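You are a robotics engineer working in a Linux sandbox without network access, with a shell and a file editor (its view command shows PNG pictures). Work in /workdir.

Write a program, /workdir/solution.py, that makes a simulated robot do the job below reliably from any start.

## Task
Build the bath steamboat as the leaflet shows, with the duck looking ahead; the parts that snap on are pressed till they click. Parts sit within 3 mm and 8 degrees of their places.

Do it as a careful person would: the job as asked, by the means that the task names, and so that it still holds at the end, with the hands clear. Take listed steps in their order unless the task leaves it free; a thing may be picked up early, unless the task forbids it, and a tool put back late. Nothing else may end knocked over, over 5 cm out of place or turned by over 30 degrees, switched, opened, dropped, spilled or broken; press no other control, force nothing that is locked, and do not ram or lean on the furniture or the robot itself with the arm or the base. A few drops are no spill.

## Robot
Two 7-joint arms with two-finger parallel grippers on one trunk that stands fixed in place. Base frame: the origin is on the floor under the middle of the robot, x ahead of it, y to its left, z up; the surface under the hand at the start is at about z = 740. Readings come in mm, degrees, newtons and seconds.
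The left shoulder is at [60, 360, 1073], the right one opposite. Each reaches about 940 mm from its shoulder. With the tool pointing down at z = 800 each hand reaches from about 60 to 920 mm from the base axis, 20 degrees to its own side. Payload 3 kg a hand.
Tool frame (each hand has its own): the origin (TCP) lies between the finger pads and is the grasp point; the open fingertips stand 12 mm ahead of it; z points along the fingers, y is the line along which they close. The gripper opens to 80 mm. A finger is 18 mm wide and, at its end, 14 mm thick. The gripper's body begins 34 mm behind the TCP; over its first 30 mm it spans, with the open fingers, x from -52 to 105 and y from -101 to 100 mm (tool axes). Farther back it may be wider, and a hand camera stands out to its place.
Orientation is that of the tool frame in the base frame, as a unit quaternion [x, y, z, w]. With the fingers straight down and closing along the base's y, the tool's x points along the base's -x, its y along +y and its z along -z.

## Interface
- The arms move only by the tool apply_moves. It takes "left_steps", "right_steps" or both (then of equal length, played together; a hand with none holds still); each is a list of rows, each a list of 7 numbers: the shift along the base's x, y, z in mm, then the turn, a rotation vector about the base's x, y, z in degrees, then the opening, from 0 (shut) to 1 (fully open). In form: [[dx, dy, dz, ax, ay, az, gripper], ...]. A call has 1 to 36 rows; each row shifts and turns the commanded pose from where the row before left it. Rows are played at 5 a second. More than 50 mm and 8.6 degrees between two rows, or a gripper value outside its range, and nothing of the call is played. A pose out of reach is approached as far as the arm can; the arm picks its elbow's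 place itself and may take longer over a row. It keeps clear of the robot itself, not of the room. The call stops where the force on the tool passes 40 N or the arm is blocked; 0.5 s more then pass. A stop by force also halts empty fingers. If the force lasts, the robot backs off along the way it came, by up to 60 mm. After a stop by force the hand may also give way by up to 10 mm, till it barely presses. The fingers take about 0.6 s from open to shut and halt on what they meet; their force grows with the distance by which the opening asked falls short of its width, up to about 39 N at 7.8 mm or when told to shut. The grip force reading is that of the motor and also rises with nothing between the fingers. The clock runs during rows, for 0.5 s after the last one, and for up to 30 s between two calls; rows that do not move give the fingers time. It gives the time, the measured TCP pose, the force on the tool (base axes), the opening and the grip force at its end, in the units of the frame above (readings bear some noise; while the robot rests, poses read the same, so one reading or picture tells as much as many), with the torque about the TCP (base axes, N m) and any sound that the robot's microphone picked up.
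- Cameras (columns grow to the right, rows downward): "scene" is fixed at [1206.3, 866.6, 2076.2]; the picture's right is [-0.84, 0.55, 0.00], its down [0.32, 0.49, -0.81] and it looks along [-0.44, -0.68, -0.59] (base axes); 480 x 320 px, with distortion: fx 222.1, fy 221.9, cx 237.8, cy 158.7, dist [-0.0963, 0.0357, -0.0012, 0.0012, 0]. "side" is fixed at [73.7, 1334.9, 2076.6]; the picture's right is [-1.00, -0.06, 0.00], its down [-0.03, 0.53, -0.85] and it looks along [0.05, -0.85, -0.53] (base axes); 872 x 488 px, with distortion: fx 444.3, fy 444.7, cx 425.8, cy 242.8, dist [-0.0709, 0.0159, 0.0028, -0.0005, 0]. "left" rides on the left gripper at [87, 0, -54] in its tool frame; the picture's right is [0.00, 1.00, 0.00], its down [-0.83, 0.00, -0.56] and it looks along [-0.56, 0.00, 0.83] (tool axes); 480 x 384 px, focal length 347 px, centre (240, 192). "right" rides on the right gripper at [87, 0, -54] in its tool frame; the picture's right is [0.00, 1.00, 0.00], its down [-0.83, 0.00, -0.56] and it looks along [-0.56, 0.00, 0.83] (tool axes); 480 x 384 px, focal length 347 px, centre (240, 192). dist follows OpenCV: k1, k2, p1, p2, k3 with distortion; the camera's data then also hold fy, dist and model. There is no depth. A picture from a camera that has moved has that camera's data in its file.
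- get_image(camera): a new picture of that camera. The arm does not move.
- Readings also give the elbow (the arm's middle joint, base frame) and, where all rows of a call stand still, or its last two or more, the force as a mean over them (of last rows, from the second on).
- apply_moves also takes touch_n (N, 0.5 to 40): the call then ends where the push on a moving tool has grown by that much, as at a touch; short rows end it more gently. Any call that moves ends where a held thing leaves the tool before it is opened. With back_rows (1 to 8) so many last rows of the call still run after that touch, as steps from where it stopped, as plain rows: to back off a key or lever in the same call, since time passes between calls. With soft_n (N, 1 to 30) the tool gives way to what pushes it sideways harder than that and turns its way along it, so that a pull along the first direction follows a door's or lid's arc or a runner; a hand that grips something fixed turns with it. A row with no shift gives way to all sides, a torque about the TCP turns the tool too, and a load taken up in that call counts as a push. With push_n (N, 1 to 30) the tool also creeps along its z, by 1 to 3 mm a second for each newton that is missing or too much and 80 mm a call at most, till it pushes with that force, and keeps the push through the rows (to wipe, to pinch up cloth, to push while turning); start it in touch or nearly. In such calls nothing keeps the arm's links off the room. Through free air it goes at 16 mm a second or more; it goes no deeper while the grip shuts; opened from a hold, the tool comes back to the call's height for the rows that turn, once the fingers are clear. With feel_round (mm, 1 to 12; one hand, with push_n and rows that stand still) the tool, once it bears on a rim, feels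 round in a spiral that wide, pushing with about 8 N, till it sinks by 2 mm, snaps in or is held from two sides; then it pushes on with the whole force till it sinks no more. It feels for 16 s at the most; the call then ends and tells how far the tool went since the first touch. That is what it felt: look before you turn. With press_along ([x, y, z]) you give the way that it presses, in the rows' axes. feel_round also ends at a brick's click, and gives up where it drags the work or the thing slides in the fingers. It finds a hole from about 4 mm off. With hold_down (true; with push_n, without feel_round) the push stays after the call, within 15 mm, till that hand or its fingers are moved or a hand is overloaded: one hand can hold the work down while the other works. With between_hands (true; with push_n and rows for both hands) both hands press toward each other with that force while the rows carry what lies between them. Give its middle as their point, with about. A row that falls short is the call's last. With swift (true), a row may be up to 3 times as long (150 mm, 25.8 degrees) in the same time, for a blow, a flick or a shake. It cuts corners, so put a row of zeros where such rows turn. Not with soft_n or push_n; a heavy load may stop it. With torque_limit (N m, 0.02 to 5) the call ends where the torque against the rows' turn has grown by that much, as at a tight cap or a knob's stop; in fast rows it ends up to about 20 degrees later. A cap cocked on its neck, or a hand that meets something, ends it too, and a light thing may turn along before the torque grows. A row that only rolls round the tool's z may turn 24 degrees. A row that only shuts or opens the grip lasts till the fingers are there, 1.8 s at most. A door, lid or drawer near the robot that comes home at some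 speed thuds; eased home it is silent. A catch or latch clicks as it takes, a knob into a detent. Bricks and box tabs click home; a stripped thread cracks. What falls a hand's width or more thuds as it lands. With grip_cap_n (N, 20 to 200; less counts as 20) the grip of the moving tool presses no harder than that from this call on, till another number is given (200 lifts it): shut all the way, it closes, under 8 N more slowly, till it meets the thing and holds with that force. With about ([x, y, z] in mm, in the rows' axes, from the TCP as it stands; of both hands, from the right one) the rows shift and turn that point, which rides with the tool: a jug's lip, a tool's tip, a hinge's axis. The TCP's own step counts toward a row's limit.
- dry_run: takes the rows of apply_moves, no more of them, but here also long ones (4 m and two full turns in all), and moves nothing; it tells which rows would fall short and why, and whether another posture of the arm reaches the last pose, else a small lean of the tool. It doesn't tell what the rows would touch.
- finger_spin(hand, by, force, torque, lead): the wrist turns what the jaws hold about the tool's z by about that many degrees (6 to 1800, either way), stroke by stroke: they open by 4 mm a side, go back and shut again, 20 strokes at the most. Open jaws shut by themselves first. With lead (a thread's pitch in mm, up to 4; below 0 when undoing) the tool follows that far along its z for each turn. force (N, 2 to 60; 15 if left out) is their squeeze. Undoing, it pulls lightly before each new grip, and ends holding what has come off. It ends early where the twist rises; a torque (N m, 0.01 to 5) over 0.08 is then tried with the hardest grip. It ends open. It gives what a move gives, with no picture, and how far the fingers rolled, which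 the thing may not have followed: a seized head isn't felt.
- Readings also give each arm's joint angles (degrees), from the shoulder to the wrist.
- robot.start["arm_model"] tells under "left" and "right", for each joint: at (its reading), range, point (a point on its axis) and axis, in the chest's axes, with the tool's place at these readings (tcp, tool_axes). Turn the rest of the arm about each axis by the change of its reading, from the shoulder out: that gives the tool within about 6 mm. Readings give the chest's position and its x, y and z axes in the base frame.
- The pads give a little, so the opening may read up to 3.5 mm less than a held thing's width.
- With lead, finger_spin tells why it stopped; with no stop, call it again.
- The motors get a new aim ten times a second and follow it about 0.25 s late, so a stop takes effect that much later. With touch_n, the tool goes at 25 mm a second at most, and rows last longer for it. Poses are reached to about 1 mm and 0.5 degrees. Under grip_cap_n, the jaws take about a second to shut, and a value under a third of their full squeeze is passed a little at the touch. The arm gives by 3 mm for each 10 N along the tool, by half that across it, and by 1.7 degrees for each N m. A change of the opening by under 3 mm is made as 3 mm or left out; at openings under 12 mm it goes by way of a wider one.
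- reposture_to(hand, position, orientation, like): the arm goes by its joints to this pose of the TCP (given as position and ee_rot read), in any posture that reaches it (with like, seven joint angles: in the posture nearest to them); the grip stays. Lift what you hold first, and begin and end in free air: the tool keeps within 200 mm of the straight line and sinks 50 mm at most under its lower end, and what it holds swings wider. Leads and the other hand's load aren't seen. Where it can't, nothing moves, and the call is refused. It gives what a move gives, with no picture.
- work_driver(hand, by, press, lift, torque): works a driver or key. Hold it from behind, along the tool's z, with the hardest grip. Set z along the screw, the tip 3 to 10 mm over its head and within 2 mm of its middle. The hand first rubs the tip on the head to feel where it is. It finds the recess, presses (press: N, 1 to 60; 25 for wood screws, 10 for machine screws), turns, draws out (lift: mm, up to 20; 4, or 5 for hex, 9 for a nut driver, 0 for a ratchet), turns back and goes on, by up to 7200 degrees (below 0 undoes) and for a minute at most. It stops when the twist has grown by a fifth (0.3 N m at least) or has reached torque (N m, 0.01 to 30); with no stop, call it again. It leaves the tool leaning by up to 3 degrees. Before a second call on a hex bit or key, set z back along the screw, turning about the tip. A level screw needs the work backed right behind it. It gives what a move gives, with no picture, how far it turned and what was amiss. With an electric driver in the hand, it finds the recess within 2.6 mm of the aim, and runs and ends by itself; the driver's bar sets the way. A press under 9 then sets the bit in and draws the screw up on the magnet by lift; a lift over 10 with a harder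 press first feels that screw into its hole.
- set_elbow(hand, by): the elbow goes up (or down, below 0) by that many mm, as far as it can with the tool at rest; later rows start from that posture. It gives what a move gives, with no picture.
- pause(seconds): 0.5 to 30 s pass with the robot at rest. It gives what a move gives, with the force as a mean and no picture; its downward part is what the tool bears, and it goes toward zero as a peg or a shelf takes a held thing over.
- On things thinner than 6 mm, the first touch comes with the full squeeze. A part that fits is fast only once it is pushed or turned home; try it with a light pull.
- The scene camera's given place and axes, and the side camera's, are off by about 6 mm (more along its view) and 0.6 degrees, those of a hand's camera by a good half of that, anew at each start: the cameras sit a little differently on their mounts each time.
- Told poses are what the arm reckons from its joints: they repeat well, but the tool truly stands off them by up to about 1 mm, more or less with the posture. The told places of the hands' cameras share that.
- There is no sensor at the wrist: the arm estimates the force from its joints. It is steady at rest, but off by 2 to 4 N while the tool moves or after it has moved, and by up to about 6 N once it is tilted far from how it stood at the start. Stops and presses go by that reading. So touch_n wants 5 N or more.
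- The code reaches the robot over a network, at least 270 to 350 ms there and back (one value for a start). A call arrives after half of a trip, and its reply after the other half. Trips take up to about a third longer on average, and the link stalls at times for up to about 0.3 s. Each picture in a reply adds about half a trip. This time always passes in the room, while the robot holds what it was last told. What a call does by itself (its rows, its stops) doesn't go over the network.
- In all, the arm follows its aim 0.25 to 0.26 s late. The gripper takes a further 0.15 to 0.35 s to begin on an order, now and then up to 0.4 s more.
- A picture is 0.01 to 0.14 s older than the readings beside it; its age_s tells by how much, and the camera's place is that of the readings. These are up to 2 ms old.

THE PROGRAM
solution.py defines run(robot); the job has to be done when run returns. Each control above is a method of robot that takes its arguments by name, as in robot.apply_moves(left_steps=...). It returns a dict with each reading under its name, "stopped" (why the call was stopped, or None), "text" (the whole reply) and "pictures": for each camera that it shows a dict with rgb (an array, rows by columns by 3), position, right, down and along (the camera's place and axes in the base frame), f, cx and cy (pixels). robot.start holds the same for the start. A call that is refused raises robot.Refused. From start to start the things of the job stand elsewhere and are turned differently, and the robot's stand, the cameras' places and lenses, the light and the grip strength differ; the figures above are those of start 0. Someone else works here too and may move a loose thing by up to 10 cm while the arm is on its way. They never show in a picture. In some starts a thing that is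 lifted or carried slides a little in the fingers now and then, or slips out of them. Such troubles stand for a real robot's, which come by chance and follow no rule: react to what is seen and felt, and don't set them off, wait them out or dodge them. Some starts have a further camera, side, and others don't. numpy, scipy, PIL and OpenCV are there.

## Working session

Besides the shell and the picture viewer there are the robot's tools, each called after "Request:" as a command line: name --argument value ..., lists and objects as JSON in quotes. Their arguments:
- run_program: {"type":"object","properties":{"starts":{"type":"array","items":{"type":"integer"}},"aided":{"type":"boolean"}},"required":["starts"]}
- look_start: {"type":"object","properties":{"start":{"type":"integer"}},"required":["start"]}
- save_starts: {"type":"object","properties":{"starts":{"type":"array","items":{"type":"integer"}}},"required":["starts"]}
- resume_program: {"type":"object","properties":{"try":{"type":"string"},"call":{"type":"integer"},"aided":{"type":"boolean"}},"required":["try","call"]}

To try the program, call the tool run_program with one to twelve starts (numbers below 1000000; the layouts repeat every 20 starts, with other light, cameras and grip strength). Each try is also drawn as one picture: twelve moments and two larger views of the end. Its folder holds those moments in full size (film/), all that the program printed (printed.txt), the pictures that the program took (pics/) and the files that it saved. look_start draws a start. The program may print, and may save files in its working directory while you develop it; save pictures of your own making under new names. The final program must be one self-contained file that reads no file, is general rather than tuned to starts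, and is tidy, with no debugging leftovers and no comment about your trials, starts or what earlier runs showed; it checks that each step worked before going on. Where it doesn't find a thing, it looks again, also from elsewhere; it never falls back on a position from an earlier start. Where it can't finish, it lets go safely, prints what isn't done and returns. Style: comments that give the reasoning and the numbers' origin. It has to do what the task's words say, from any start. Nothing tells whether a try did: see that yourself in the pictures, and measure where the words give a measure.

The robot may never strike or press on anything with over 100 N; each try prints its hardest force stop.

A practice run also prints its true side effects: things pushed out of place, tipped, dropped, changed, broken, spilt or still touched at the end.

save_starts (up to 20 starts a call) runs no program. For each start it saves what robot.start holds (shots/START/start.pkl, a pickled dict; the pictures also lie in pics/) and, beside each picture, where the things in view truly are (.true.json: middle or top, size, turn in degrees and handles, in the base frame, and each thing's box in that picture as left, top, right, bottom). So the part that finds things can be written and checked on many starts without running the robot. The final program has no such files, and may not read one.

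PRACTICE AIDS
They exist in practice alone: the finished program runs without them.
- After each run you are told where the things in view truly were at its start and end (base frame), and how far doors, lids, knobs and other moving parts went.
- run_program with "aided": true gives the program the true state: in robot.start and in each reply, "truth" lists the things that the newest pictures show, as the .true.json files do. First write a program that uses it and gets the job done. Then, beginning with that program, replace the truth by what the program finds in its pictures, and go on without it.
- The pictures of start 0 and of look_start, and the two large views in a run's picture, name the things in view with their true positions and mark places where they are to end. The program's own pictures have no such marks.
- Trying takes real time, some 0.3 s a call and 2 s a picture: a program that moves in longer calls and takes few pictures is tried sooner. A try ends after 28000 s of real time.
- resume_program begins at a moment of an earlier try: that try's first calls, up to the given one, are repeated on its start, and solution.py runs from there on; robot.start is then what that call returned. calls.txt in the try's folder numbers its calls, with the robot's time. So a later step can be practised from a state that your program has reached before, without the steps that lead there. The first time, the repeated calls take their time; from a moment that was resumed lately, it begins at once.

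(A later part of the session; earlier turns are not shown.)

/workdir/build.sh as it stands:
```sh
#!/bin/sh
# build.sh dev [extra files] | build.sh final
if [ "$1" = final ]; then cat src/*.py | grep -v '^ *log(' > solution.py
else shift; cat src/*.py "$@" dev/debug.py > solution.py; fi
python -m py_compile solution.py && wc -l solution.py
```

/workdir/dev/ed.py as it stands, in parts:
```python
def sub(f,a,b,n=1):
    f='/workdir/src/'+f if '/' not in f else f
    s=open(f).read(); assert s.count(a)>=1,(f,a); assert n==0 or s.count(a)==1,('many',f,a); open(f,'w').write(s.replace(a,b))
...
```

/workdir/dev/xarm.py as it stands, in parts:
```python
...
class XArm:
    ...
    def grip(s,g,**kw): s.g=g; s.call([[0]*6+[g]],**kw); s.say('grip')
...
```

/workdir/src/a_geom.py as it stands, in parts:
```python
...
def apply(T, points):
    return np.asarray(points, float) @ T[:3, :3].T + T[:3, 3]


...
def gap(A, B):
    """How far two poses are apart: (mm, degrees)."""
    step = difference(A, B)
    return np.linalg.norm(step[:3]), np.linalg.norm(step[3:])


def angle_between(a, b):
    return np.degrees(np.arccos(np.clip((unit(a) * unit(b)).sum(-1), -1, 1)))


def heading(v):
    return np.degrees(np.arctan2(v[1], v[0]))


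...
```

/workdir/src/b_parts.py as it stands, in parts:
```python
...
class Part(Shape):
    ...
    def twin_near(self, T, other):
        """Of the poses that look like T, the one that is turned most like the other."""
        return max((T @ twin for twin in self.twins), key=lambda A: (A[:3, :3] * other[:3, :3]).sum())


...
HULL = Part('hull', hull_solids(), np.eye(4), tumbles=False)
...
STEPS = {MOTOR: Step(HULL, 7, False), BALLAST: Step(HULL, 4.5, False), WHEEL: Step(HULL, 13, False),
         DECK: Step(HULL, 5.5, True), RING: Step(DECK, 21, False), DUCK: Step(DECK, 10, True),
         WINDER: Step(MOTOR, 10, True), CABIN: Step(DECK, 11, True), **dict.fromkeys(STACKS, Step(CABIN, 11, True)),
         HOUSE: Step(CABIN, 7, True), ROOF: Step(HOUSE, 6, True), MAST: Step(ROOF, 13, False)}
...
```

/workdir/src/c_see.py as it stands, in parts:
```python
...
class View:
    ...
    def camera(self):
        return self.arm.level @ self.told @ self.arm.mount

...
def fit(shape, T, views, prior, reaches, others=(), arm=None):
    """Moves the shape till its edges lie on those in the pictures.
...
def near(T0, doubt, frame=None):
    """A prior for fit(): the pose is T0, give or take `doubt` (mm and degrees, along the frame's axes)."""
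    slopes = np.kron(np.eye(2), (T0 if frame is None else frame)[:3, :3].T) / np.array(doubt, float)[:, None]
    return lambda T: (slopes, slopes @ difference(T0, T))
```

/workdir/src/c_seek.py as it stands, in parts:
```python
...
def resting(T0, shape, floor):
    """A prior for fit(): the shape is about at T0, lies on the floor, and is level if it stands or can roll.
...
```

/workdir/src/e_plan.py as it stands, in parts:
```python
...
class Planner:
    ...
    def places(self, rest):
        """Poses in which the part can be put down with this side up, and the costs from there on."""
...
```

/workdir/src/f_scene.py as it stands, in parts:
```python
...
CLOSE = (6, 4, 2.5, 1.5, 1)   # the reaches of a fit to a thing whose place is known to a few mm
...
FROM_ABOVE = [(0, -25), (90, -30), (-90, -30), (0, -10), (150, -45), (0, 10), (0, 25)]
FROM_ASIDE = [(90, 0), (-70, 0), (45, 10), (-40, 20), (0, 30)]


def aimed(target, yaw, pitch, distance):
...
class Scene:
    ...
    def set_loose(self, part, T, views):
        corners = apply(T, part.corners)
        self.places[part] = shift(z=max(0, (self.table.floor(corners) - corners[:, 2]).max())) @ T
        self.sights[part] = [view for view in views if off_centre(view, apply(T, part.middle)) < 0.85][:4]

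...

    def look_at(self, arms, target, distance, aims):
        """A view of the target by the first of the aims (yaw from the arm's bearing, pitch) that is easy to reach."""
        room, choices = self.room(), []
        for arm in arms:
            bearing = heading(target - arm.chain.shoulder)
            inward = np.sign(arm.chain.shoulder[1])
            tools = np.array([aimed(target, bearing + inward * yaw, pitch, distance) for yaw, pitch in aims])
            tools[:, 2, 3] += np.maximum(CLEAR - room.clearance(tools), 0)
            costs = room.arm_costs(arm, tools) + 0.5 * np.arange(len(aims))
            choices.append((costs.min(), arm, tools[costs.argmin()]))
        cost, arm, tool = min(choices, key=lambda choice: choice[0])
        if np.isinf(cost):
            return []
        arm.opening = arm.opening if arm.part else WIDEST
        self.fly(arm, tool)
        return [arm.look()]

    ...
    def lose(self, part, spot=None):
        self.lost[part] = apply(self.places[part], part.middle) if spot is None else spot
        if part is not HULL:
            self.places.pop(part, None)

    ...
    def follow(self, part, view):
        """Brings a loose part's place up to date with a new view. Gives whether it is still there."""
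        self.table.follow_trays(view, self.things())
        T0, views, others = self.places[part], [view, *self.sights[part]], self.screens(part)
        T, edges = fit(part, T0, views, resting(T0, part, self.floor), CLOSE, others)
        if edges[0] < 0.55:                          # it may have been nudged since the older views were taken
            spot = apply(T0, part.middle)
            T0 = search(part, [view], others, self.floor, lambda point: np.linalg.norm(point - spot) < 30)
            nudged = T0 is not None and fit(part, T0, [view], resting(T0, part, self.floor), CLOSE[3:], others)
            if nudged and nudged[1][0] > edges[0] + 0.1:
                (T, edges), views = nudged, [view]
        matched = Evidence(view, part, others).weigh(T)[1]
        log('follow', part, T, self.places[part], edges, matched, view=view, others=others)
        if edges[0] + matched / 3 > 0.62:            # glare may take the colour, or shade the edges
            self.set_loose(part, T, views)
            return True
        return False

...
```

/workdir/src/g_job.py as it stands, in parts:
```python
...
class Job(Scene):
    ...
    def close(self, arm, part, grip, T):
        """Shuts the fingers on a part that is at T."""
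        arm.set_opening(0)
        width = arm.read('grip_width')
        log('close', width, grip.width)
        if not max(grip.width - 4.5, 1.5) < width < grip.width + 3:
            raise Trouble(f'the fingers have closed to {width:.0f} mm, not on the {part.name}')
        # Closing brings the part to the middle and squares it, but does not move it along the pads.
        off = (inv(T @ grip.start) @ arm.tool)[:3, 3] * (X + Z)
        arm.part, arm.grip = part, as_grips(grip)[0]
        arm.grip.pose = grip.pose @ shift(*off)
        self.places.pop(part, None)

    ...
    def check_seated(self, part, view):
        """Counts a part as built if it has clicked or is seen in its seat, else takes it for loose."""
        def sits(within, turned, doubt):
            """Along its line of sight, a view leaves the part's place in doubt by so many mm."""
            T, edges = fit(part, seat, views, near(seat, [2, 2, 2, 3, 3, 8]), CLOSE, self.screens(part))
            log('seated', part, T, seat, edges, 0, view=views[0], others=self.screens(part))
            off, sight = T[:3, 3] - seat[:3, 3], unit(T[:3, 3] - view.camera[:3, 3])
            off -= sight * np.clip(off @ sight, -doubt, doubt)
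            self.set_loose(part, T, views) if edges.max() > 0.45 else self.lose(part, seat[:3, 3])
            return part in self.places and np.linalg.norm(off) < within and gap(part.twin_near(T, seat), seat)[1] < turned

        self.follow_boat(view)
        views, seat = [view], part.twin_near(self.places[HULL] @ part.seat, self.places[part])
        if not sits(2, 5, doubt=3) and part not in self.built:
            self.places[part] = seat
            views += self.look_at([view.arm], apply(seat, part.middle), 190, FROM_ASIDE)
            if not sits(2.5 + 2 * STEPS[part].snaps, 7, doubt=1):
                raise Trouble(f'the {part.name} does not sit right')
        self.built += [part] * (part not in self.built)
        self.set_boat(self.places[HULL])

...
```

```bash
cd /workdir && cat runs/02[24]_start*/log.txt | awk '$3=="close"{d=$4-$5; k=$5; s[k]=s[k]" "sprintf("%.1f",d)} END{for(k in s) print k":"s[k]}' | sort -n | cut -c1-230; grep -h seated runs/02[24]_start*/log.txt | tr -s ' ' | awk '{print}' | sed 's/\[ /[/g' | sort -k4,4 -s | awk '$4=="mast"||$4=="wheel"||$4=="ring"||$4=="ballast"||$4=="motor"' | cut -c1-130; cat src/c_seek.py
```

```text
3.1: 0.1 -0.5 -0.1 -0.1 0.0 -0.4 0.0 -0.1 -0.1
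5.0: 0.3 0.2 0.5 0.2 0.3 0.2 0.2
6.0: -1.2 0.0 -1.4 -0.1 -1.0 0.0 -0.1 0.0 -4.0 0.0 -1.6 0.0 -1.2 0.0
12.8: -0.9 -1.3 -1.3 2.2 -1.1 -1.4 -1.0
13.8: -1.0 -0.8 -0.8 -1.1 -0.8
15.8: -1.0 -1.3 -1.3 -1.2 -1.3
17.2: -1.2 -1.1 -1.2 -1.2 -1.2 -1.2 -1.4 -1.4 -1.3 -1.3 -1.3 -1.3 -1.2 -1.2 -1.2
17.6: -0.8 0.4 0.0 -0.7 0.9 1.1 -0.6 -0.6 -0.6 -0.6 -0.6 -0.6 -0.6 -0.6 -0.6 -0.6 -0.6 -0.6 -0.6 -0.1 -0.1 -0.6 -0.1 0.2 0.2 0.0 -0.1 0.2 0.9 0.1 0.3 -0.1 0.2 0.2
20.0: -0.4 -0.4 -0.5 -0.5 -0.6 -0.5 -0.5 -0.5
27.2: -2.4 -2.3 -2.2 -2.0 -2.4 -2.2 -2.0 -2.2
32.0: -0.8 -1.0 -1.0 -1.0 -0.9 -0.9 -1.1 -1.0
34.0: -0.8 -0.8 -0.8 -1.0 -0.9 -0.7 -0.7 -0.8
34.2: -1.4
36.0: -2.0 -5.4 -3.9 -2.0 -2.0 -2.2 -2.9 -2.5 -2.0 -2.0
36.6: -2.2 -2.5 -1.6 -1.6 -2.6 -2.5 -2.5 -2.4
39.2: -0.8 -0.8 -0.9 -1.0 -1.0 -1.0 -1.0 -1.0 -1.0
41.8: -0.8 -0.8 -0.7
43.8: -0.2 0.0 -0.3 0.0 -0.3 -0.2 -0.1 -0.2 -0.4 -0.1 0.0
46.0: -0.8 -0.8 -0.9 -0.5 -0.8 -0.5 -0.8 -0.5 -0.8 -0.6 -0.8 -0.6 -0.8 -0.8 -0.8 -0.5
50.0: -50.0 -0.3 -0.5 -0.3 -0.3 -0.6
69.5: -1.1 -1.0 -57.5
70.0: 0.0 -0.1
110 281s seated ballast l [-0.1 -0.2 0.1 0.7 -0.2 -0.1] e [62] m0 | err [-0.4 0.4 0.4] yaw -0 tilt 1/0
111 276s seated ballast l [0.4 0.9 0.8 0.3 -0.3 0.4] e [63] m0 | err [-1.9 0.3 1. ] yaw 1 tilt 1/0
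118 282s seated ballast l [0. 0.9 1.8 0.2 0.8 0. ] e [64] m0 | err [-0.7 1.7 2.1] yaw 0 tilt 1/0
 93 236s seated ballast l [-0.5 0.4 1.8 0.7 0.1 -0.1] e [62] m0 | err [-0.7 0.4 2.1] yaw -1 tilt 1/0
121 290s seated ballast l [0.2 0.6 1. 0.4 0.4 0. ] e [63] m0 | err [-0.8 0.1 1.1] yaw -0 tilt 0/0
113 274s seated ballast l [-2.3 -1.9 3.9 1.5 -1.4 -0.1] e [60] m0 | err [-3.1 -3.6 4. ] yaw -0 tilt 2/0
122 293s seated ballast l [0. -0.3 0.2 -0.3 0.3 0.5] e [63] m0 | err [-0.4 1.3 0.3] yaw 0 tilt 0/0
115 289s seated ballast l [0.1 1.2 2.2 0.4 0.4 0.4] e [59] m0 | err [-0. 1.3 2.6] yaw -0 tilt 1/0
556 1194s seated mast l [1.5 2. 1.4 -2.5 2.2 -0.4] e [70] m0 | err [1.1 1.4 1.4] yaw 0 tilt 3/2
594 1409s seated mast l [0.1 2.3 -0.6 -5.1 -0.4 -1.4] e [71] m0 | err [-2.1 -0.4 -0.7] yaw -0 tilt 5/4
596 1416s seated mast l [0.1 1.8 -1.1 -4.6 -0.4 -1.5] e [70 64] m0 | err [-2. -0.9 -1.2] yaw -0 tilt 5/4
929 2340s seated mast l [-0.6 3.2 1.1 -4.8 -0.7 0.9] e [68] m0 | err [-0.2 1. 1. ] yaw 0 tilt 4/4
931 2346s seated mast l [-0.5 2.5 -0.1 -4.2 -0.9 0.6] e [67 64] m0 | err [-0.2 0.2 -0.2] yaw -0 tilt 4/4
601 1320s seated mast l [1.4 0.7 2.3 1.8 -0.6 -0. ] e [57] m0 | err [-1.3 -1.3 1.6] yaw 0 tilt 2/4
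606 1333s seated mast l [1. 0.2 1.7 -1.1 2.8 -0.1] e [67] m0 | err [-1.5 -1.8 1.5] yaw -0 tilt 3/4
611 1366s seated mast l [-0.9 -1.1 5.4 -0.7 1.4 0.1] e [65] m0 | err [-2.8 -3.4 4.9] yaw 0 tilt 2/4
613 1369s seated mast l [-0.4 -0.7 4.4 -1.2 2.1 -0.7] e [64 64] m0 | err [-2.4 -3. 3.9] yaw -1 tilt 2/4
760 1632s seated mast r [-1.1 -0.6 2.9 0.5 -0.6 1.7] e [70] m0 | err [-2.8 -3. 3.4] yaw 0 tilt 1/1
767 1651s seated mast l [-0.8 -0.6 2.6 -0.1 -0. 0.7] e [60] m0 | err [-1.4 -3.7 3.4] yaw -1 tilt 0/1
563 1267s seated mast l [0.1 1.1 1.2 -0.9 0.3 -1. ] e [69] m0 | err [0.1 2. 0.7] yaw 0 tilt 1/0
568 1280s seated mast l [-0.5 -0.3 1.3 0.5 -0.5 -1.4] e [65] m0 | err [0.3 0.5 1.5] yaw -0 tilt 1/0
634 1490s seated mast l [1. 2. 1. -2.4 1.4 -1.4] e [67] m0 | err [-0.1 0.3 0.9] yaw -0 tilt 3/2
639 1502s seated mast l [0.4 0.3 1.5 -1.1 0.8 -1.7] e [65] m0 | err [-0.7 -1.5 1.4] yaw -1 tilt 1/2
 72 194s seated motor l [-0.1 -0.9 1.2 -0.1 -0.2 0.7] e [66] m0 | err [0. -1.1 1.9] yaw 1 tilt 0/0
 74 193s seated motor l [-0.3 1.1 1.7 0.1 0.3 0.3] e [68] m0 | err [-1.4 1.7 1.8] yaw 0 tilt 0/0
 76 198s seated motor l [0.4 1.8 2.4 -0.4 -0. -0.1] e [64] m0 | err [0. 2.7 2.7] yaw 0 tilt 0/0
 72 196s seated motor l [0.3 1.7 2.7 -0.8 0.2 0. ] e [65] m0 | err [0. 1.3 2.8] yaw -0 tilt 1/0
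 78 203s seated motor l [1.4 2. 2.3 0. 0.6 -0.1] e [66] m0 | err [0.5 1.6 2.2] yaw 1 tilt 1/0
 74 195s seated motor l [-1.1 -1.6 3. 0.5 -1.1 0.7] e [64] m0 | err [-1.5 -3.2 2.7] yaw 1 tilt 1/0
 73 197s seated motor l [-0.4 1.4 1.9 -0.2 0.3 0.2] e [65] m0 | err [-0.2 2.2 2. ] yaw 0 tilt 0/0
 90 244s seated motor l [0.1 1.7 2.7 -0.6 0. 0.2] e [64] m0 | err [-0.1 1.3 3. ] yaw 0 tilt 1/0
206 458s seated ring r [-0.4 -0.7 2.6 0.7 0. -0.1] e [71] m0 | err [-1.2 -1.6 2. ] yaw -0 tilt 1/0
188 416s seated ring r [0.1 -0.4 2. 0.6 0.5 -0.4] e [73] m0 | err [0. 0.6 1.6] yaw 90 tilt 1/0
196 422s seated ring r [0.1 -0.9 2.2 0.5 0.3 -0.1] e [73] m0 | err [-0.5 -0.7 1.7] yaw 90 tilt 1/0
175 388s seated ring l [-0.9 0.3 1.6 -0.3 0.6 -0.4] e [73] m0 | err [0.3 -0.6 0.9] yaw 0 tilt 1/0
204 436s seated ring r [-0. -0.2 1.7 0.2 -0.3 0.2] e [75] m0 | err [-0.6 1.4 0.8] yaw -0 tilt 1/0
193 425s seated ring r [-0.2 -0. 1.1 -0.2 0.1 0.1] e [75] m0 | err [-1.2 -0.4 0.5] yaw -0 tilt 0/0
199 438s seated ring r [-0.5 -0.4 1.3 0.4 0.3 -0.3] e [74] m0 | err [-0.3 -0.6 0.9] yaw -1 tilt 1/0
188 430s seated ring l [0.6 0.9 1.6 -0.6 0.7 -0.4] e [73] m0 | err [-0.1 -0.7 0.9] yaw -0 tilt 1/0
132 324s seated wheel l [0.6 0.2 0.2 2.5 -2.3 0.3] e [67] m0 | err [0.8 0.8 0.5] yaw 0 tilt 91/90
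134 318s seated wheel l [0.3 -0.1 -0.3 0.9 -0.1 0.4] e [69] m0 | err [-1. 0.4 0.1] yaw 1 tilt 90/90
143 326s seated wheel l [0.1 0.5 0.6 -1.1 -0.8 1. ] e [67] m0 | err [-0.2 1.1 0.8] yaw 0 tilt 90/90
118 286s seated wheel l [0.7 1.1 0.6 0.2 -0.4 0.5] e [67] m0 | err [0.2 0.2 0.9] yaw 1 tilt 90/90
146 334s seated wheel l [-0.7 0.3 0.3 0.7 -0.5 -0.2] e [66] m0 | err [0. -0.1 0.1] yaw -0 tilt 90/90
603 1328s seated wheel l [0.1 -0.7 -0.2 0. -0.4 -0.2] e [70] m0 | err [-1.4 -0.1 -0.3] yaw 0 tilt 90/90
138 320s seated wheel l [-0.4 -0.5 0.9 -2.4 2.6 0.3] e [63] m0 | err [-0.8 -1.6 0.8] yaw 0 tilt 90/90
763 1644s seated wheel l [0.7 0.3 -0.5 3.4 -3.8 -0.3] e [66] m0 | err [-0.4 -1.5 -0.1] yaw -0 tilt 91/90
765 1647s seated wheel l [0.7 0.2 -0.4 4.6 -5. -0.3] e [66 66] m0 | err [-0.4 -1.6 -0. ] yaw -0 tilt 91/90
149 346s seated wheel l [-0.4 1.1 0.3 3.8 0.8 -0.4] e [67] m0 | err [-0.6 1.5 0.4] yaw -1 tilt 89/90
565 1274s seated wheel l [-1.7 0.5 0.1 -2.3 0.4 0.4] e [69] m0 | err [0.7 0.9 -0.1] yaw 0 tilt 90/90
139 340s seated wheel l [-0.3 1. 0.7 3. -0.6 0.6] e [66] m0 | err [0.1 0.3 0.8] yaw 1 tilt 91/90
636 1497s seated wheel l [-1.1 0.7 -0.7 -1.2 -0.6 -0.4] e [67] m0 | err [0.1 -1. -0.7] yaw -0 tilt 90/90


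# ======================================================================================
# Finding parts
# ======================================================================================

def resting(T0, shape, floor):
    """A prior for fit(): the shape is about at T0, lies on the floor, and is level if it stands or can roll.

    Both give way if the pictures disagree, as for a part that leans on a rim."""
    loose = near(T0, [20, 20, 10, 15, 15, 20])

    def prior(T):
        corners = apply(T, shape.corners)
        above = corners[:, 2] - floor(corners)
        lowest = above.argmin()
        axis = T[:3, 2]
        stands = abs(axis[2]) > 0.9
        askew = np.degrees(np.cross(axis, unit(axis * (Z if stands else X + Y))))
        weights = 1 / np.hypot([0.7, 0.6, 0.6], [0.2 * above[lowest], *[0.3 * np.linalg.norm(askew)] * 2])
        weights[1:] *= stands or shape.round
        slopes = np.vstack([step_slopes(Z[None], corners[[lowest]], T[:3, 3]), np.eye(6)[3:5]])
        return (np.vstack([loose(T)[0], slopes * weights[:, None]]),
                np.r_[loose(T)[1], np.r_[-above[lowest], askew[:2]] * weights])
    return prior


class Evidence:
    """How much each pixel of a view speaks for each colour of a part: the log of how much likelier
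    it is as that colour than as a sample of its surroundings. What other things cover counts a bit against.

    A fallen part may lie on top of other things, so these then cover only where their own colours show."""

    def __init__(self, view, part, others, fallen=True):
        self.view, self.part = view, part
        self.scale = view.scale(view.on_level(view.centre, TABLE)[0])
        painted = view.paint(others)
        if fallen:
            painted = sum(cv2.dilate(np.uint8(painted == 1 + k), np.ones((5, 5))) * (view.match[colour] > 0.4)
                          for k, colour in enumerate(PALETTE))
        self.open = cv2.dilate(painted + view.paint(view.screens), np.ones((3, 3))) == 0
        window = (int(4 * part.radius * self.scale) | 1,) * 2
        self.maps = {}
        for colour in set(part.colours):
            match = view.match[colour]
            stray = 0.25 if colour == 'steel' else 0.1           # steel may mirror anything
            odds = ((1 - stray) * match + stray) / (0.7 * cv2.blur(match * self.open, window) + 0.3)
            self.maps[1 + PALETTE.index(colour)] = np.where(self.open, np.log(odds), -0.1).astype('f')

    def weigh(self, T):
        """For the part at T: the evidence (in mm² of sure pixels), the share of pixels that match, and the share seen."""
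        view, part = self.view, self.part
        painted = view.paint([(part, T)])
        scale = view.scale(apply(T, part.middle))
        total = sum(values[painted == label].sum() for label, values in self.maps.items())
        matched = sum(view.match[PALETTE[label - 1]][(painted == label) & self.open].sum() for label in self.maps)
        seen = np.count_nonzero(painted[self.open])
        inside = view.shows(view.project(apply(T, part.corners)), 0).mean()
        return total / scale ** 2, matched / max(seen, 1), inside * seen / max(np.count_nonzero(painted), 1)

    def seeds(self):
        """The pixels around which the part's colours gather, as (strength, pixel). All of them beat one alone."""
        spread = min(0.45 * self.part.radius, 25) * self.scale
        density = sum(np.sqrt(cv2.GaussianBlur(np.maximum(values, 0), (0, 0), spread, borderType=cv2.BORDER_CONSTANT))
                      for label, values in self.maps.items() if PALETTE[label - 1] != 'black')
        peaks = (density == cv2.dilate(density, np.ones((int(3 * spread) | 1,) * 2))) & (density > 0.3)
        return [(density[v, u], np.array([u, v], float)) for v, u in zip(*np.nonzero(peaks))]

    def guesses(self, pixel, floor, fallen):
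        """Tries the part at every rest and heading around the pixel. Gives the best few as (odds, pose)."""
        view, part = self.view, self.part
        spot = landing(view, pixel, floor)
        half, slack = 26, 14                             # px of a drawing, in which the part's radius is 22
        zoom = 22 / (part.radius * view.scale(spot))
        warp = np.c_[np.eye(2) * zoom, half + slack - pixel * zoom]
        around = {label: cv2.warpAffine(cv2.GaussianBlur(values, (0, 0), 0.4 / zoom), warp,
                                        (2 * (half + slack) + 1,) * 2, borderValue=-0.1)
                  for label, values in self.maps.items()}
        found = []
        for number, rest in enumerate(part.rests if fallen else part.rests[:part.usual]):
            height = -apply(rest, part.corners - part.middle)[:, 2].min()
            middle = view.on_level(pixel, floor(spot[None])[0] + height)[0]
            folds = sum(np.allclose((rest @ twin)[2, :3], rest[2, :3]) for twin in part.twins)
            tries = []
            for yaw in np.arange(0, 360 / folds, 10):
                T = shift(*middle) @ turn(Z, yaw) @ rest @ shift(*-part.middle)
                drawn = view.paint([(part, T)], (2 * half + 1,) * 2, pixel - half / zoom, zoom)
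                sums = sum(cv2.matchTemplate(values, (drawn == label).astype('f'), cv2.TM_CCORR)
                           for label, values in around.items())
                _, best, _, at = cv2.minMaxLoc(sums)
                moved = view.on_level(pixel + (np.array(at) - slack) / zoom, middle[2])[0] - middle
                tries.append((best, 1.0 if number < part.usual else 0.35, shift(*moved) @ T))
            sums = np.array([best for best, _, _ in tries])
            found += [tries[k] for k in np.flatnonzero((sums >= np.roll(sums, 1)) & (sums >= np.roll(sums, -1)))]
        found.sort(key=lambda guess: -guess[0] * guess[1])
        return [(odds, T) for best, odds, T in found[:6] if best > max(0.6 * found[0][0], 20)]


def off_centre(view, point):
    """How far out in the picture a point is: 0 in the middle, 1 at the border or behind a finger."""
    to_tool = inv(view.tool)
    behind = view.screens[0][0].hides(apply(to_tool, view.camera[:3, 3]), apply(to_tool, [point]), shrink=-3)[0]
    return max(abs(view.project(point) / view.size * 2 - 1).max(), behind)


def landing(view, pixel, floor):
    """Where a part would be that shows at this pixel: about 15 mm above the first floor that its ray meets."""
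    heights = TABLE + np.arange(135, 14, -4)
    points = view.on_level(np.tile(pixel, (len(heights), 1)), heights)
    return points[np.argmax(heights <= floor(points) + 15)]


def search(part, views, others, floor, allowed, fallen=True):
    """Looks for a part in these views, wherever allowed(point). Gives its likeliest pose, or None.

    Every view that shows a place well has its say, since glare may rob the part of its colour in one."""
    seeds, evidence = [], {view: Evidence(view, part, others, fallen) for view in views}
    for view in views:
        for density, pixel in evidence[view].seeds():
            spot = landing(view, pixel, floor)
            if allowed(spot) and off_centre(view, spot) < max(0.92, min(off_centre(v, spot) for v in views) + 0.1):
                seeds.append((density * (2 - off_centre(view, spot)), pixel, view))
    best, found = 0, None
    for _, pixel, view in sorted(seeds, key=lambda seed: -seed[0])[:16]:
        for odds, T in evidence[view].guesses(pixel, floor, fallen):
            showing = [view] + [v for v in views if v is not view and off_centre(v, apply(T, part.middle)) < 0.85]
            T, edges = fit(part, T, showing, resting(T, part, floor), (3 + part.radius / 12, 4, 2.5, 1.5), others)
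            amount, matched, seen = evidence[view].weigh(T)
            quality = odds * amount * edges.mean() ** 2
            if quality > best and edges[0] > 0.48 and matched > 0.5 and seen > 0.4 and allowed(apply(T, part.middle)):
                best, found = quality, T
    return found
```

```bash
cd /workdir && cat dev/ed.py && mkdir -p bak/v5 && cp src/* bak/v5/ && python - <<'E'
import sys; sys.path.insert(0,'dev')
from ed import *
sub('src/g_job.py', "if not max(grip.width - 4.5, 1.5) < width", "if not max(grip.width - 4.5, 0.6 * grip.width) < width")
sub('src/g_job.py', """            self.set_loose(part, T, views) if edges.max() > 0.45 else self.lose(part, seat[:3, 3])
            return part in self.places and np.linalg.norm(off) < within and gap(part.twin_near(T, seat), seat)[1] < turned
""", """            self.set_loose(part, T, views) if edges.max() > 0.45 else self.lose(part, seat[:3, 3])
            angle = angle_between(T[:3, 2], seat[:3, 2]) if part.round else gap(T, seat)[1]
            return part in self.places and np.linalg.norm(off) < within and angle < turned
""")
sub('src/g_job.py', """        if not sits(2, 5, doubt=3) and part not in self.built:
            self.places[part] = seat
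            views += self.look_at([view.arm], apply(seat, part.middle), 190, FROM_ASIDE)
""", """        if not sits(2, 5, doubt=6) and part not in self.built:
            self.places[part] = seat
            views += self.look_at([view.arm], apply(seat, part.middle), 190, ACROSS, heading(view.camera[:3, 2]))
""")
sub('src/g_job.py', "if not sits(2.5 + 2 * STEPS[part].snaps, 7, doubt=1):", "if not sits(2.8 + 2 * STEPS[part].snaps, 7.5, doubt=2):")
sub('src/f_scene.py', """FROM_ASIDE = [(90, 0), (-70, 0), (45, 10), (-40, 20), (0, 30)]
""", """FROM_ASIDE = [(90, 0), (-70, 0), (45, 10), (-40, 20), (0, 30)]
ACROSS = [(yaw, pitch) for pitch in (10, -5, 25) for yaw in (90, -90, 130, -130)]        # yaw from an earlier view
""")
sub('src/f_scene.py', '''    def look_at(self, arms, target, distance, aims):
        """A view of the target by the first of the aims (yaw from the arm's bearing, pitch) that is easy to reach."""
''', '''    def look_at(self, arms, target, distance, aims, facing=None):
        """A view of the target by the first of the aims (yaw, pitch) that is easy to reach; a list, empty if none is."""
''')
sub('src/f_scene.py', "            bearing = heading(target - arm.chain.shoulder)\n", "            bearing = heading(target - arm.chain.shoulder) if facing is None else facing\n")
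sub('src/f_scene.py', """        T, edges = fit(part, T0, views, resting(T0, part, self.floor), CLOSE, others)
        if edges[0] < 0.55:                          # it may have been nudged since the older views were taken
""", """        stuck = gap(T0, self.places[HULL] @ part.seat)[0] < 12          # part way into its seat, it rests on nothing
        T, edges = fit(part, T0, views, near(T0, [1, 1, 1, 3, 3, 5]) if stuck else resting(T0, part, self.floor), CLOSE, others)
        if edges[0] < 0.55 and not stuck:            # it may have been nudged since the older views were taken
""")
E
./build.sh dev; cat src/a_geom.py | sed -n 1,60p
```

```text
def sub(f,a,b,n=1):
    f='/workdir/src/'+f if '/' not in f else f
    s=open(f).read(); assert s.count(a)>=1,(f,a); assert n==0 or s.count(a)==1,('many',f,a); open(f,'w').write(s.replace(a,b))
def block(f,start,end,new):
    """replace from the line that has start up to (not including) end"""
    f='/workdir/src/'+f if '/' not in f else f
    s=open(f).read(); assert s.count(start)==1,(f,start,s.count(start)); i=s.index(start); j=s.index(end,i+len(start)) if end else len(s); open(f,'w').write(s[:i]+new+s[j:])
2327 solution.py
import collections
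import functools
import itertools

import cv2
import numpy as np
from scipy.spatial import ConvexHull
from scipy.spatial.transform import Rotation

# ======================================================================================
# Poses (4 x 4 matrices, mm and degrees) and shapes made of convex solids
# ======================================================================================

X, Y, Z = np.eye(3)


def unit(v):
    v = np.asarray(v, float)
    return v / np.maximum(np.linalg.norm(v, axis=-1, keepdims=True), 1e-12)


def pose(place=(0, 0, 0), axes=None):
    T = np.eye(4)
    T[:3, 3] = place
    if axes is not None:
        T[:3, :3] = axes
    return T


def shift(x=0.0, y=0.0, z=0.0):
    return pose((x, y, z))


def turn(axis, degrees):
    return pose(axes=Rotation.from_rotvec(unit(axis) * degrees, degrees=True).as_matrix())


def inv(T):
    return pose(-T[:3, :3].T @ T[:3, 3], T[:3, :3].T)


def apply(T, points):
    return np.asarray(points, float) @ T[:3, :3].T + T[:3, 3]


def rotvec(T):
    return Rotation.from_matrix(T[..., :3, :3]).as_rotvec(degrees=True)


def nudge(T, step):
    """T, shifted by step[:3] and turned by the rotation vector step[3:] about its own origin."""
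    return pose(T[:3, 3] + step[:3], Rotation.from_rotvec(step[3:], degrees=True).as_matrix() @ T[:3, :3])


def difference(A, B):
    """The step that nudges B onto A."""
    return np.r_[A[:3, 3] - B[:3, 3], rotvec(A @ inv(B))]


def gap(A, B):
```

Request:
run_program --starts '[13,14,15,16,17]' --aided true

```text
start 13: the program ran to its end; ended at 1211 s after 580 calls; force stops 1, the hardest at 40 N; side effects: none; picture: runs/025_start13/film.png
truly, at the start (base frame, mm): boat hull middle [736.0, 6.0, 760.0], turned 155.0 degrees; ballast bar middle [868.0, 328.0, 748.0], turned -101.0 degrees; clockwork motor middle [712.0, 280.0, 767.0], turned -87.0 degrees; paddle wheel middle [778.0, 372.0, 770.0], turned -87.0 degrees; flag mast middle [855.0, -318.0, 749.0], turned 16.0 degrees; life ring middle [557.0, -213.0, 745.0], turned -135.0 degrees; wing winder middle [716.0, 215.0, 758.0], turned -87.0 degrees; boat deck middle [639.0, 293.0, 759.0], turned -87.0 degrees; boat cabin middle [789.0, 278.0, 764.0], turned 9.0 degrees; smokestack middle [822.0, -171.0, 753.0], turned 83.0 degrees; smokestack middle [880.0, -228.0, 749.0], turned 172.0 degrees; wheelhouse middle [788.0, -306.0, 758.0], turned 56.0 degrees; wheelhouse roof middle [648.0, -396.0, 756.0], turned -77.0 degrees; duck captain middle [633.0, -303.0, 756.0], turned 70.0 degrees; boat tray middle [715.0, -285.0, 749.0], turned -90.0 degrees; boat fittings tray middle [716.0, 300.0, 746.0], turned -87.0 degrees
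truly, at the end (base frame, mm): boat hull middle [620.0, -5.0, 760.0], turned -91.0 degrees; ballast bar middle [620.0, -34.0, 754.0], turned 89.0 degrees; clockwork motor middle [622.0, 39.0, 769.0], turned -91.0 degrees; paddle wheel middle [621.0, 101.0, 770.0], turned -91.0 degrees; flag mast middle [620.0, -37.0, 877.0], turned -90.0 degrees; life ring middle [619.0, -92.0, 784.0], turned -1.0 degrees; wing winder middle [622.0, 39.0, 796.0], turned -92.0 degrees; boat deck middle [620.0, -57.0, 785.0], turned -91.0 degrees; boat cabin middle [620.0, -29.0, 800.0], turned -91.0 degrees; smokestack middle [608.0, -8.0, 831.0], turned 130.0 degrees; smokestack middle [632.0, -8.0, 831.0], turned -3.0 degrees; wheelhouse middle [620.0, -47.0, 823.0], turned 89.0 degrees; wheelhouse roof middle [620.0, -47.0, 843.0], turned 90.0 degrees; duck captain middle [619.0, -94.0, 811.0], turned -91.0 degrees
Mishap: the fingers have closed to 49 mm, not on the mast.
Mishap: the fingers have closed to 49 mm, not on the mast.
The boat is built.

start 14: the program ran to its end; ended at 1226 s after 582 calls; force stops 0; side effects: none; picture: runs/025_start14/film.png
truly, at the start (base frame, mm): boat hull middle [686.0, -35.0, 760.0], turned 150.0 degrees; ballast bar middle [542.0, 249.0, 748.0], turned -138.0 degrees; clockwork motor middle [710.0, 235.0, 767.0], turned -90.0 degrees; paddle wheel middle [780.0, 324.0, 770.0], turned -90.0 degrees; flag mast middle [833.0, -432.0, 753.0], turned 170.0 degrees; life ring middle [669.0, -285.0, 749.0], turned -138.0 degrees; wing winder middle [613.0, 149.0, 750.0], turned 42.0 degrees; boat deck middle [637.0, 252.0, 759.0], turned -90.0 degrees; boat cabin middle [790.0, 200.0, 764.0], turned -90.0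 degrees; smokestack middle [866.0, -313.0, 749.0], turned 84.0 degrees; smokestack middle [825.0, -244.0, 753.0], turned -12.0 degrees; wheelhouse middle [773.0, -425.0, 758.0], turned -152.0 degrees; wheelhouse roof middle [742.0, -343.0, 756.0], turned -137.0 degrees; duck captain middle [606.0, -387.0, 756.0], turned 113.0 degrees; boat tray middle [715.0, -335.0, 749.0], turned -90.0 degrees; boat fittings tray middle [715.0, 255.0, 746.0], turned -90.0 degrees
truly, at the end (base frame, mm): boat hull middle [626.0, -39.0, 760.0], turned -91.0 degrees; ballast bar middle [626.0, -68.0, 754.0], turned -91.0 degrees; clockwork motor middle [627.0, 5.0, 769.0], turned -91.0 degrees; paddle wheel middle [627.0, 68.0, 770.0], turned 89.0 degrees; flag mast middle [626.0, -70.0, 877.0], turned -92.0 degrees; life ring middle [625.0, -126.0, 784.0], turned 178.0 degrees; wing winder middle [627.0, 5.0, 796.0], turned 89.0 degrees; boat deck middle [626.0, -91.0, 785.0], turned -91.0 degrees; boat cabin middle [626.0, -63.0, 800.0], turned -91.0 degrees; smokestack middle [638.0, -42.0, 831.0], turned -112.0 degrees; smokestack middle [614.0, -42.0, 831.0], turned -24.0 degrees; wheelhouse middle [626.0, -81.0, 823.0], turned -91.0 degrees; wheelhouse roof middle [626.0, -81.0, 843.0], turned -90.0 degrees; duck captain middle [625.0, -128.0, 811.0], turned -92.0 degrees
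The boat is built.

start 15: the program ran to its end; ended at 1267 s after 538 calls; force stops 0; side effects: none; picture: runs/025_start15/film.png
truly, at the start (base frame, mm): boat hull middle [685.0, 55.0, 760.0], turned 112.0 degrees; ballast bar middle [679.0, 462.0, 752.0], turned 158.0 degrees; clockwork motor middle [711.0, 324.0, 767.0], turned -6.0 degrees; paddle wheel middle [780.0, 425.0, 770.0], turned -90.0 degrees; flag mast middle [812.0, -295.0, 749.0], turned 42.0 degrees; life ring middle [631.0, -182.0, 749.0], turned -9.0 degrees; wing winder middle [546.0, 261.0, 746.0], turned -112.0 degrees; boat deck middle [637.0, 352.0, 759.0], turned -90.0 degrees; boat cabin middle [790.0, 300.0, 764.0], turned -90.0 degrees; smokestack middle [908.0, -245.0, 749.0], turned -81.0 degrees; smokestack middle [822.0, -77.0, 749.0], turned 51.0 degrees; wheelhouse middle [722.0, -217.0, 758.0], turned 7.0 degrees; wheelhouse roof middle [717.0, -279.0, 756.0], turned -98.0 degrees; duck captain middle [563.0, -283.0, 755.0], turned 74.0 degrees; boat fittings tray middle [715.0, 355.0, 746.0], turned -90.0 degrees; boat tray middle [715.0, -235.0, 749.0], turned -90.0 degrees
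truly, at the end (base frame, mm): boat hull middle [622.0, 57.0, 760.0], turned -90.0 degrees; ballast bar middle [622.0, 28.0, 754.0], turned 90.0 degrees; clockwork motor middle [622.0, 101.0, 769.0], turned 90.0 degrees; paddle wheel middle [621.0, 163.0, 770.0], turned -90.0 degrees; flag mast middle [812.0, -295.0, 749.0], turned 42.0 degrees; life ring middle [621.0, -30.0, 784.0], turned -90.0 degrees; wing winder middle [546.0, 261.0, 746.0], turned -112.0 degrees; boat deck middle [622.0, 5.0, 785.0], turned -90.0 degrees; boat cabin middle [790.0, 300.0, 764.0], turned -90.0 degrees; smokestack middle [908.0, -245.0, 749.0], turned -81.0 degrees; smokestack middle [822.0, -77.0, 749.0], turned 51.0 degrees; wheelhouse middle [722.0, -217.0, 758.0], turned 7.0 degrees; wheelhouse roof middle [717.0, -279.0, 756.0], turned -98.0 degrees; duck captain middle [680.0, 380.0, 756.0], turned -20.0 degrees; boat fittings tray middle [715.0, 355.0, 746.0], turned -90.0 degrees
Mishap: the fingers have closed to 0 mm, not on the ring.
Mishap: the fingers have closed to 0 mm, not on the ring.
Mishap: the fingers have closed to 0 mm, not on the ring.
Mishap: the fingers have closed to 0 mm, not on the ring.
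Mishap: the duck does not sit in the fingers as it was taken.
Mishap: the duck does not sit in the fingers as it was taken.
Mishap: the duck does not sit in the fingers as it was taken.
Mishap: the duck does not sit in the fingers as it was taken.
Mishap: the duck does not sit in the fingers as it was taken.
Mishap: the duck does not sit in the fingers as it was taken.
Mishap: the duck does not sit in the fingers as it was taken.
Mishap: the duck does not sit in the fingers as it was taken.
Giving up: 8 tries have failed. Not done: duck, winder, cabin, stack, stack, wheelhouse, roof, mast

start 16: the program ran to its end; ended at 1380 s after 660 calls; force stops 0; side effects: none; picture: runs/025_start16/film.png
truly, at the start (base frame, mm): boat hull middle [706.0, -70.0, 760.0], turned -178.0 degrees; ballast bar middle [564.0, 272.0, 748.0], turned 79.0 degrees; clockwork motor middle [710.0, 185.0, 767.0], turned -90.0 degrees; paddle wheel middle [780.0, 274.0, 770.0], turned -90.0 degrees; flag mast middle [832.0, -426.0, 749.0], turned -164.0 degrees; life ring middle [635.0, -315.0, 749.0], turned -90.0 degrees; wing winder middle [777.0, 150.0, 750.0], turned -45.0 degrees; boat deck middle [637.0, 202.0, 759.0], turned -90.0 degrees; boat cabin middle [903.0, 200.0, 760.0], turned 115.0 degrees; smokestack middle [822.0, -287.0, 753.0], turned 153.0 degrees; smokestack middle [873.0, -352.0, 749.0], turned 89.0 degrees; wheelhouse middle [750.0, -349.0, 758.0], turned 74.0 degrees; wheelhouse roof middle [601.0, -492.0, 757.0], turned 73.0 degrees; duck captain middle [747.0, -559.0, 752.0], turned -14.0 degrees; boat fittings tray middle [715.0, 205.0, 746.0], turned -90.0 degrees; boat tray middle [715.0, -385.0, 749.0], turned -90.0 degrees
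truly, at the end (base frame, mm): boat hull middle [627.0, -89.0, 760.0], turned -90.0 degrees; ballast bar middle [627.0, -119.0, 754.0], turned -90.0 degrees; clockwork motor middle [627.0, -46.0, 769.0], turned -90.0 degrees; paddle wheel middle [626.0, 16.0, 770.0], turned -90.0 degrees; flag mast middle [628.0, -120.0, 877.0], turned -94.0 degrees; life ring middle [627.0, -176.0, 784.0], turned -180.0 degrees; wing winder middle [627.0, -46.0, 796.0], turned -90.0 degrees; boat deck middle [627.0, -141.0, 785.0], turned -90.0 degrees; boat cabin middle [627.0, -113.0, 800.0], turned -90.0 degrees; smokestack middle [615.0, -92.0, 831.0], turned -11.0 degrees; smokestack middle [639.0, -92.0, 831.0], turned 52.0 degrees; wheelhouse middle [627.0, -131.0, 823.0], turned 90.0 degrees; wheelhouse roof middle [627.0, -131.0, 843.0], turned 90.0 degrees; duck captain middle [627.0, -179.0, 811.0], turned -90.0 degrees; boat tray middle [715.0, -385.0, 749.0], turned -90.0 degrees
Mishap: the mast does not sit right.
The boat is built.

start 17: the program ran to its end; ended at 1292 s after 601 calls; force stops 0; side effects: none; picture: runs/025_start17/film.png
truly, at the start (base frame, mm): boat hull middle [734.0, -40.0, 760.0], turned -8.0 degrees; ballast bar middle [710.0, 320.0, 752.0], turned -90.0 degrees; clockwork motor middle [728.0, 238.0, 767.0], turned -125.0 degrees; paddle wheel middle [780.0, 324.0, 770.0], turned -90.0 degrees; flag mast middle [861.0, -406.0, 751.0], turned -10.0 degrees; life ring middle [655.0, -302.0, 749.0], turned -162.0 degrees; wing winder middle [740.0, 181.0, 750.0], turned -103.0 degrees; boat deck middle [637.0, 252.0, 759.0], turned -90.0 degrees; boat cabin middle [805.0, 184.0, 764.0], turned -114.0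 degrees; smokestack middle [825.0, -241.0, 753.0], turned 24.0 degrees; smokestack middle [854.0, -174.0, 749.0], turned 83.0 degrees; wheelhouse middle [720.0, -298.0, 758.0], turned 39.0 degrees; wheelhouse roof middle [762.0, -416.0, 756.0], turned 167.0 degrees; duck captain middle [603.0, -448.0, 757.0], turned -111.0 degrees; boat tray middle [715.0, -335.0, 749.0], turned -90.0 degrees; boat fittings tray middle [715.0, 255.0, 746.0], turned -90.0 degrees
truly, at the end (base frame, mm): boat hull middle [625.0, -44.0, 760.0], turned -90.0 degrees; ballast bar middle [626.0, -73.0, 754.0], turned 90.0 degrees; clockwork motor middle [625.0, 1.0, 769.0], turned 90.0 degrees; paddle wheel middle [624.0, 63.0, 770.0], turned 91.0 degrees; flag mast middle [626.0, -74.0, 877.0], turned -89.0 degrees; life ring middle [626.0, -130.0, 784.0], turned 90.0 degrees; wing winder middle [625.0, 1.0, 796.0], turned -90.0 degrees; boat deck middle [625.0, -96.0, 785.0], turned -90.0 degrees; boat cabin middle [625.0, -68.0, 800.0], turned -90.0 degrees; smokestack middle [613.0, -47.0, 831.0], turned -112.0 degrees; smokestack middle [637.0, -46.0, 831.0], turned -172.0 degrees; wheelhouse middle [625.0, -86.0, 823.0], turned 91.0 degrees; wheelhouse roof middle [625.0, -86.0, 843.0], turned -88.0 degrees; duck captain middle [626.0, -133.0, 811.0], turned -92.0 degrees
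Mishap: the mast has slipped out of the fingers.
The boat is built.
```

```bash
cd /workdir && python dev/sum.py 025
```

```text
start13: | ballast@74 l-table8.5w50tw13 | duck@194 r-hand6.6w36 | stack@303 r-hand4.3w17 r-hand7.7w17 | mast@464 r-table13.6w70tw13 <473 STOP stopped in row 1 (right hand): the force on the tool passed its limit at 40 N (the re> <473 TROUBLE the fingers have closed to 49 mm, not on> <480 found mast [849.1 -281.1 748.5] [-0.2 1. -0.1] 1> r-hand12.4w6tw25 <482 strokes 203 185> <482 stroke mast [-0.3 40. 851.6 -273.4 771.6 9.3 -14.1 0. 18.8 1. ]> <490 found mast [855.9 -295.4 749.3] [0.1 1. -0.1] 1> r-table13.2w70tw13 <500 TROUBLE the fingers have closed to 49 mm, not on> <507 found mast [848. -293.8 749.5] [0.1 1. -0.1] 1> r-table12.3w6 r-hand3.4w13 END 1211s real 1349 cpu 173 495MB
start14: | duck@189 r-hand7.5w36 | winder@240 l-hand10.0w14 | cabin@294 l-home3.9w46tw13 | stack@325 r-table9.1w44 r-hand3.4w17 peck@389:11.4>11.0 r-table9.6w44 r-hand3.3w17 | wheelho@464 peck@491:7.4>5.4 | mast@533 r-hand6.8w13 END 1226s real 1448 cpu 185 518MB
start15: | ring@155 <164 TROUBLE the fingers have closed to 0 mm, not on> <173 found ring [628.4 -182.4 744.2] [-0. -0. 1.] 1> <181 TROUBLE the fingers have closed to 0 mm, not on> <190 found ring [628.6 -182.4 744.2] [-0. -0. 1.] 1> <197 TROUBLE the fingers have closed to 0 mm, not on> <206 found ring [628.1 -182.4 744.2] [-0. 0. 1.] 1> <213 TROUBLE the fingers have closed to 0 mm, not on> <222 found ring [628.3 -182.4 744.2] [-0. 0. 1.] 1> | duck@251 NONE <255 strokes 223 128> <255 stroke duck [-0.1 4. 537.7 -270.9 781.6 -5.4 -15.5 0. 18.8 1. ]> <265 found duck [540.7 -277.5 753.6] [-0.2 1. -0. ] 1> l-hand7.6w36 <290 TROUBLE the duck does not sit in the fingers as> <325 TROUBLE the duck does not sit in the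 fingers as> <359 TROUBLE the duck does not sit in the fingers as> <393 TROUBLE the duck does not sit in the fingers as> <425 TROUBLE the duck does not sit in the fingers as> <458 TROUBLE the duck does not sit in the fingers as> <493 TROUBLE the duck does not sit in the fingers as> <525 TROUBLE the duck does not sit in the fingers as> END 1267s real 1262 cpu 138 434MB
start16: | ballast@74 l-table7.1w50 | duck@198 r-hand5.6w36 | winder@250 l-hand5.1w14 | cabin@294 l-table8.6w46tw13 | stack@347 r-table9.0w44 r-hand3.4w17 r-hand5.0w17 | mast@524 r-hand5.8w13 r-hand8.3w6 peck@565:14.3>14.0 peck@577:14.2>12.8 peck@588:15.7>14.4 <610 TROUBLE the mast does not sit right> END 1380s real 1555 cpu 185 499MB
start17: | ballast@75 l-table5.8w50 | ring@174 <187 SLID [0. 0. 2.8 0. -0.2 0.2]> | duck@194 r-hand7.8w36 | winder@246 l-hand5.1w14 | cabin@295 <311 SLID [0.2 0. 2.5 -0.2 0.6 -0. ]> | stack@326 r-table12.1w18tw40 <338 SLID [-3.7 0.6 -2.3 0.7 -8.1 1.5]> r-hand3.4w17 r-hand8.3w17 | wheelho@444 <460 SLID [0.2 0.2 5.3 -0.5 3.3 0.1]> | mast@504 r-hand8.5w6 heard thud@517 <517 STOP stopped in row 14 (right hand): the held thing left the tool; the commanded pose is n> <517 TROUBLE the mast has slipped out of the fingers> <522 found mast [818.8 -204.7 758.1] [0.1 1. -0.2] 1> r-table10.1w6 r-hand4.0w13 END 1292s real 1447 cpu 194 503MB
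```

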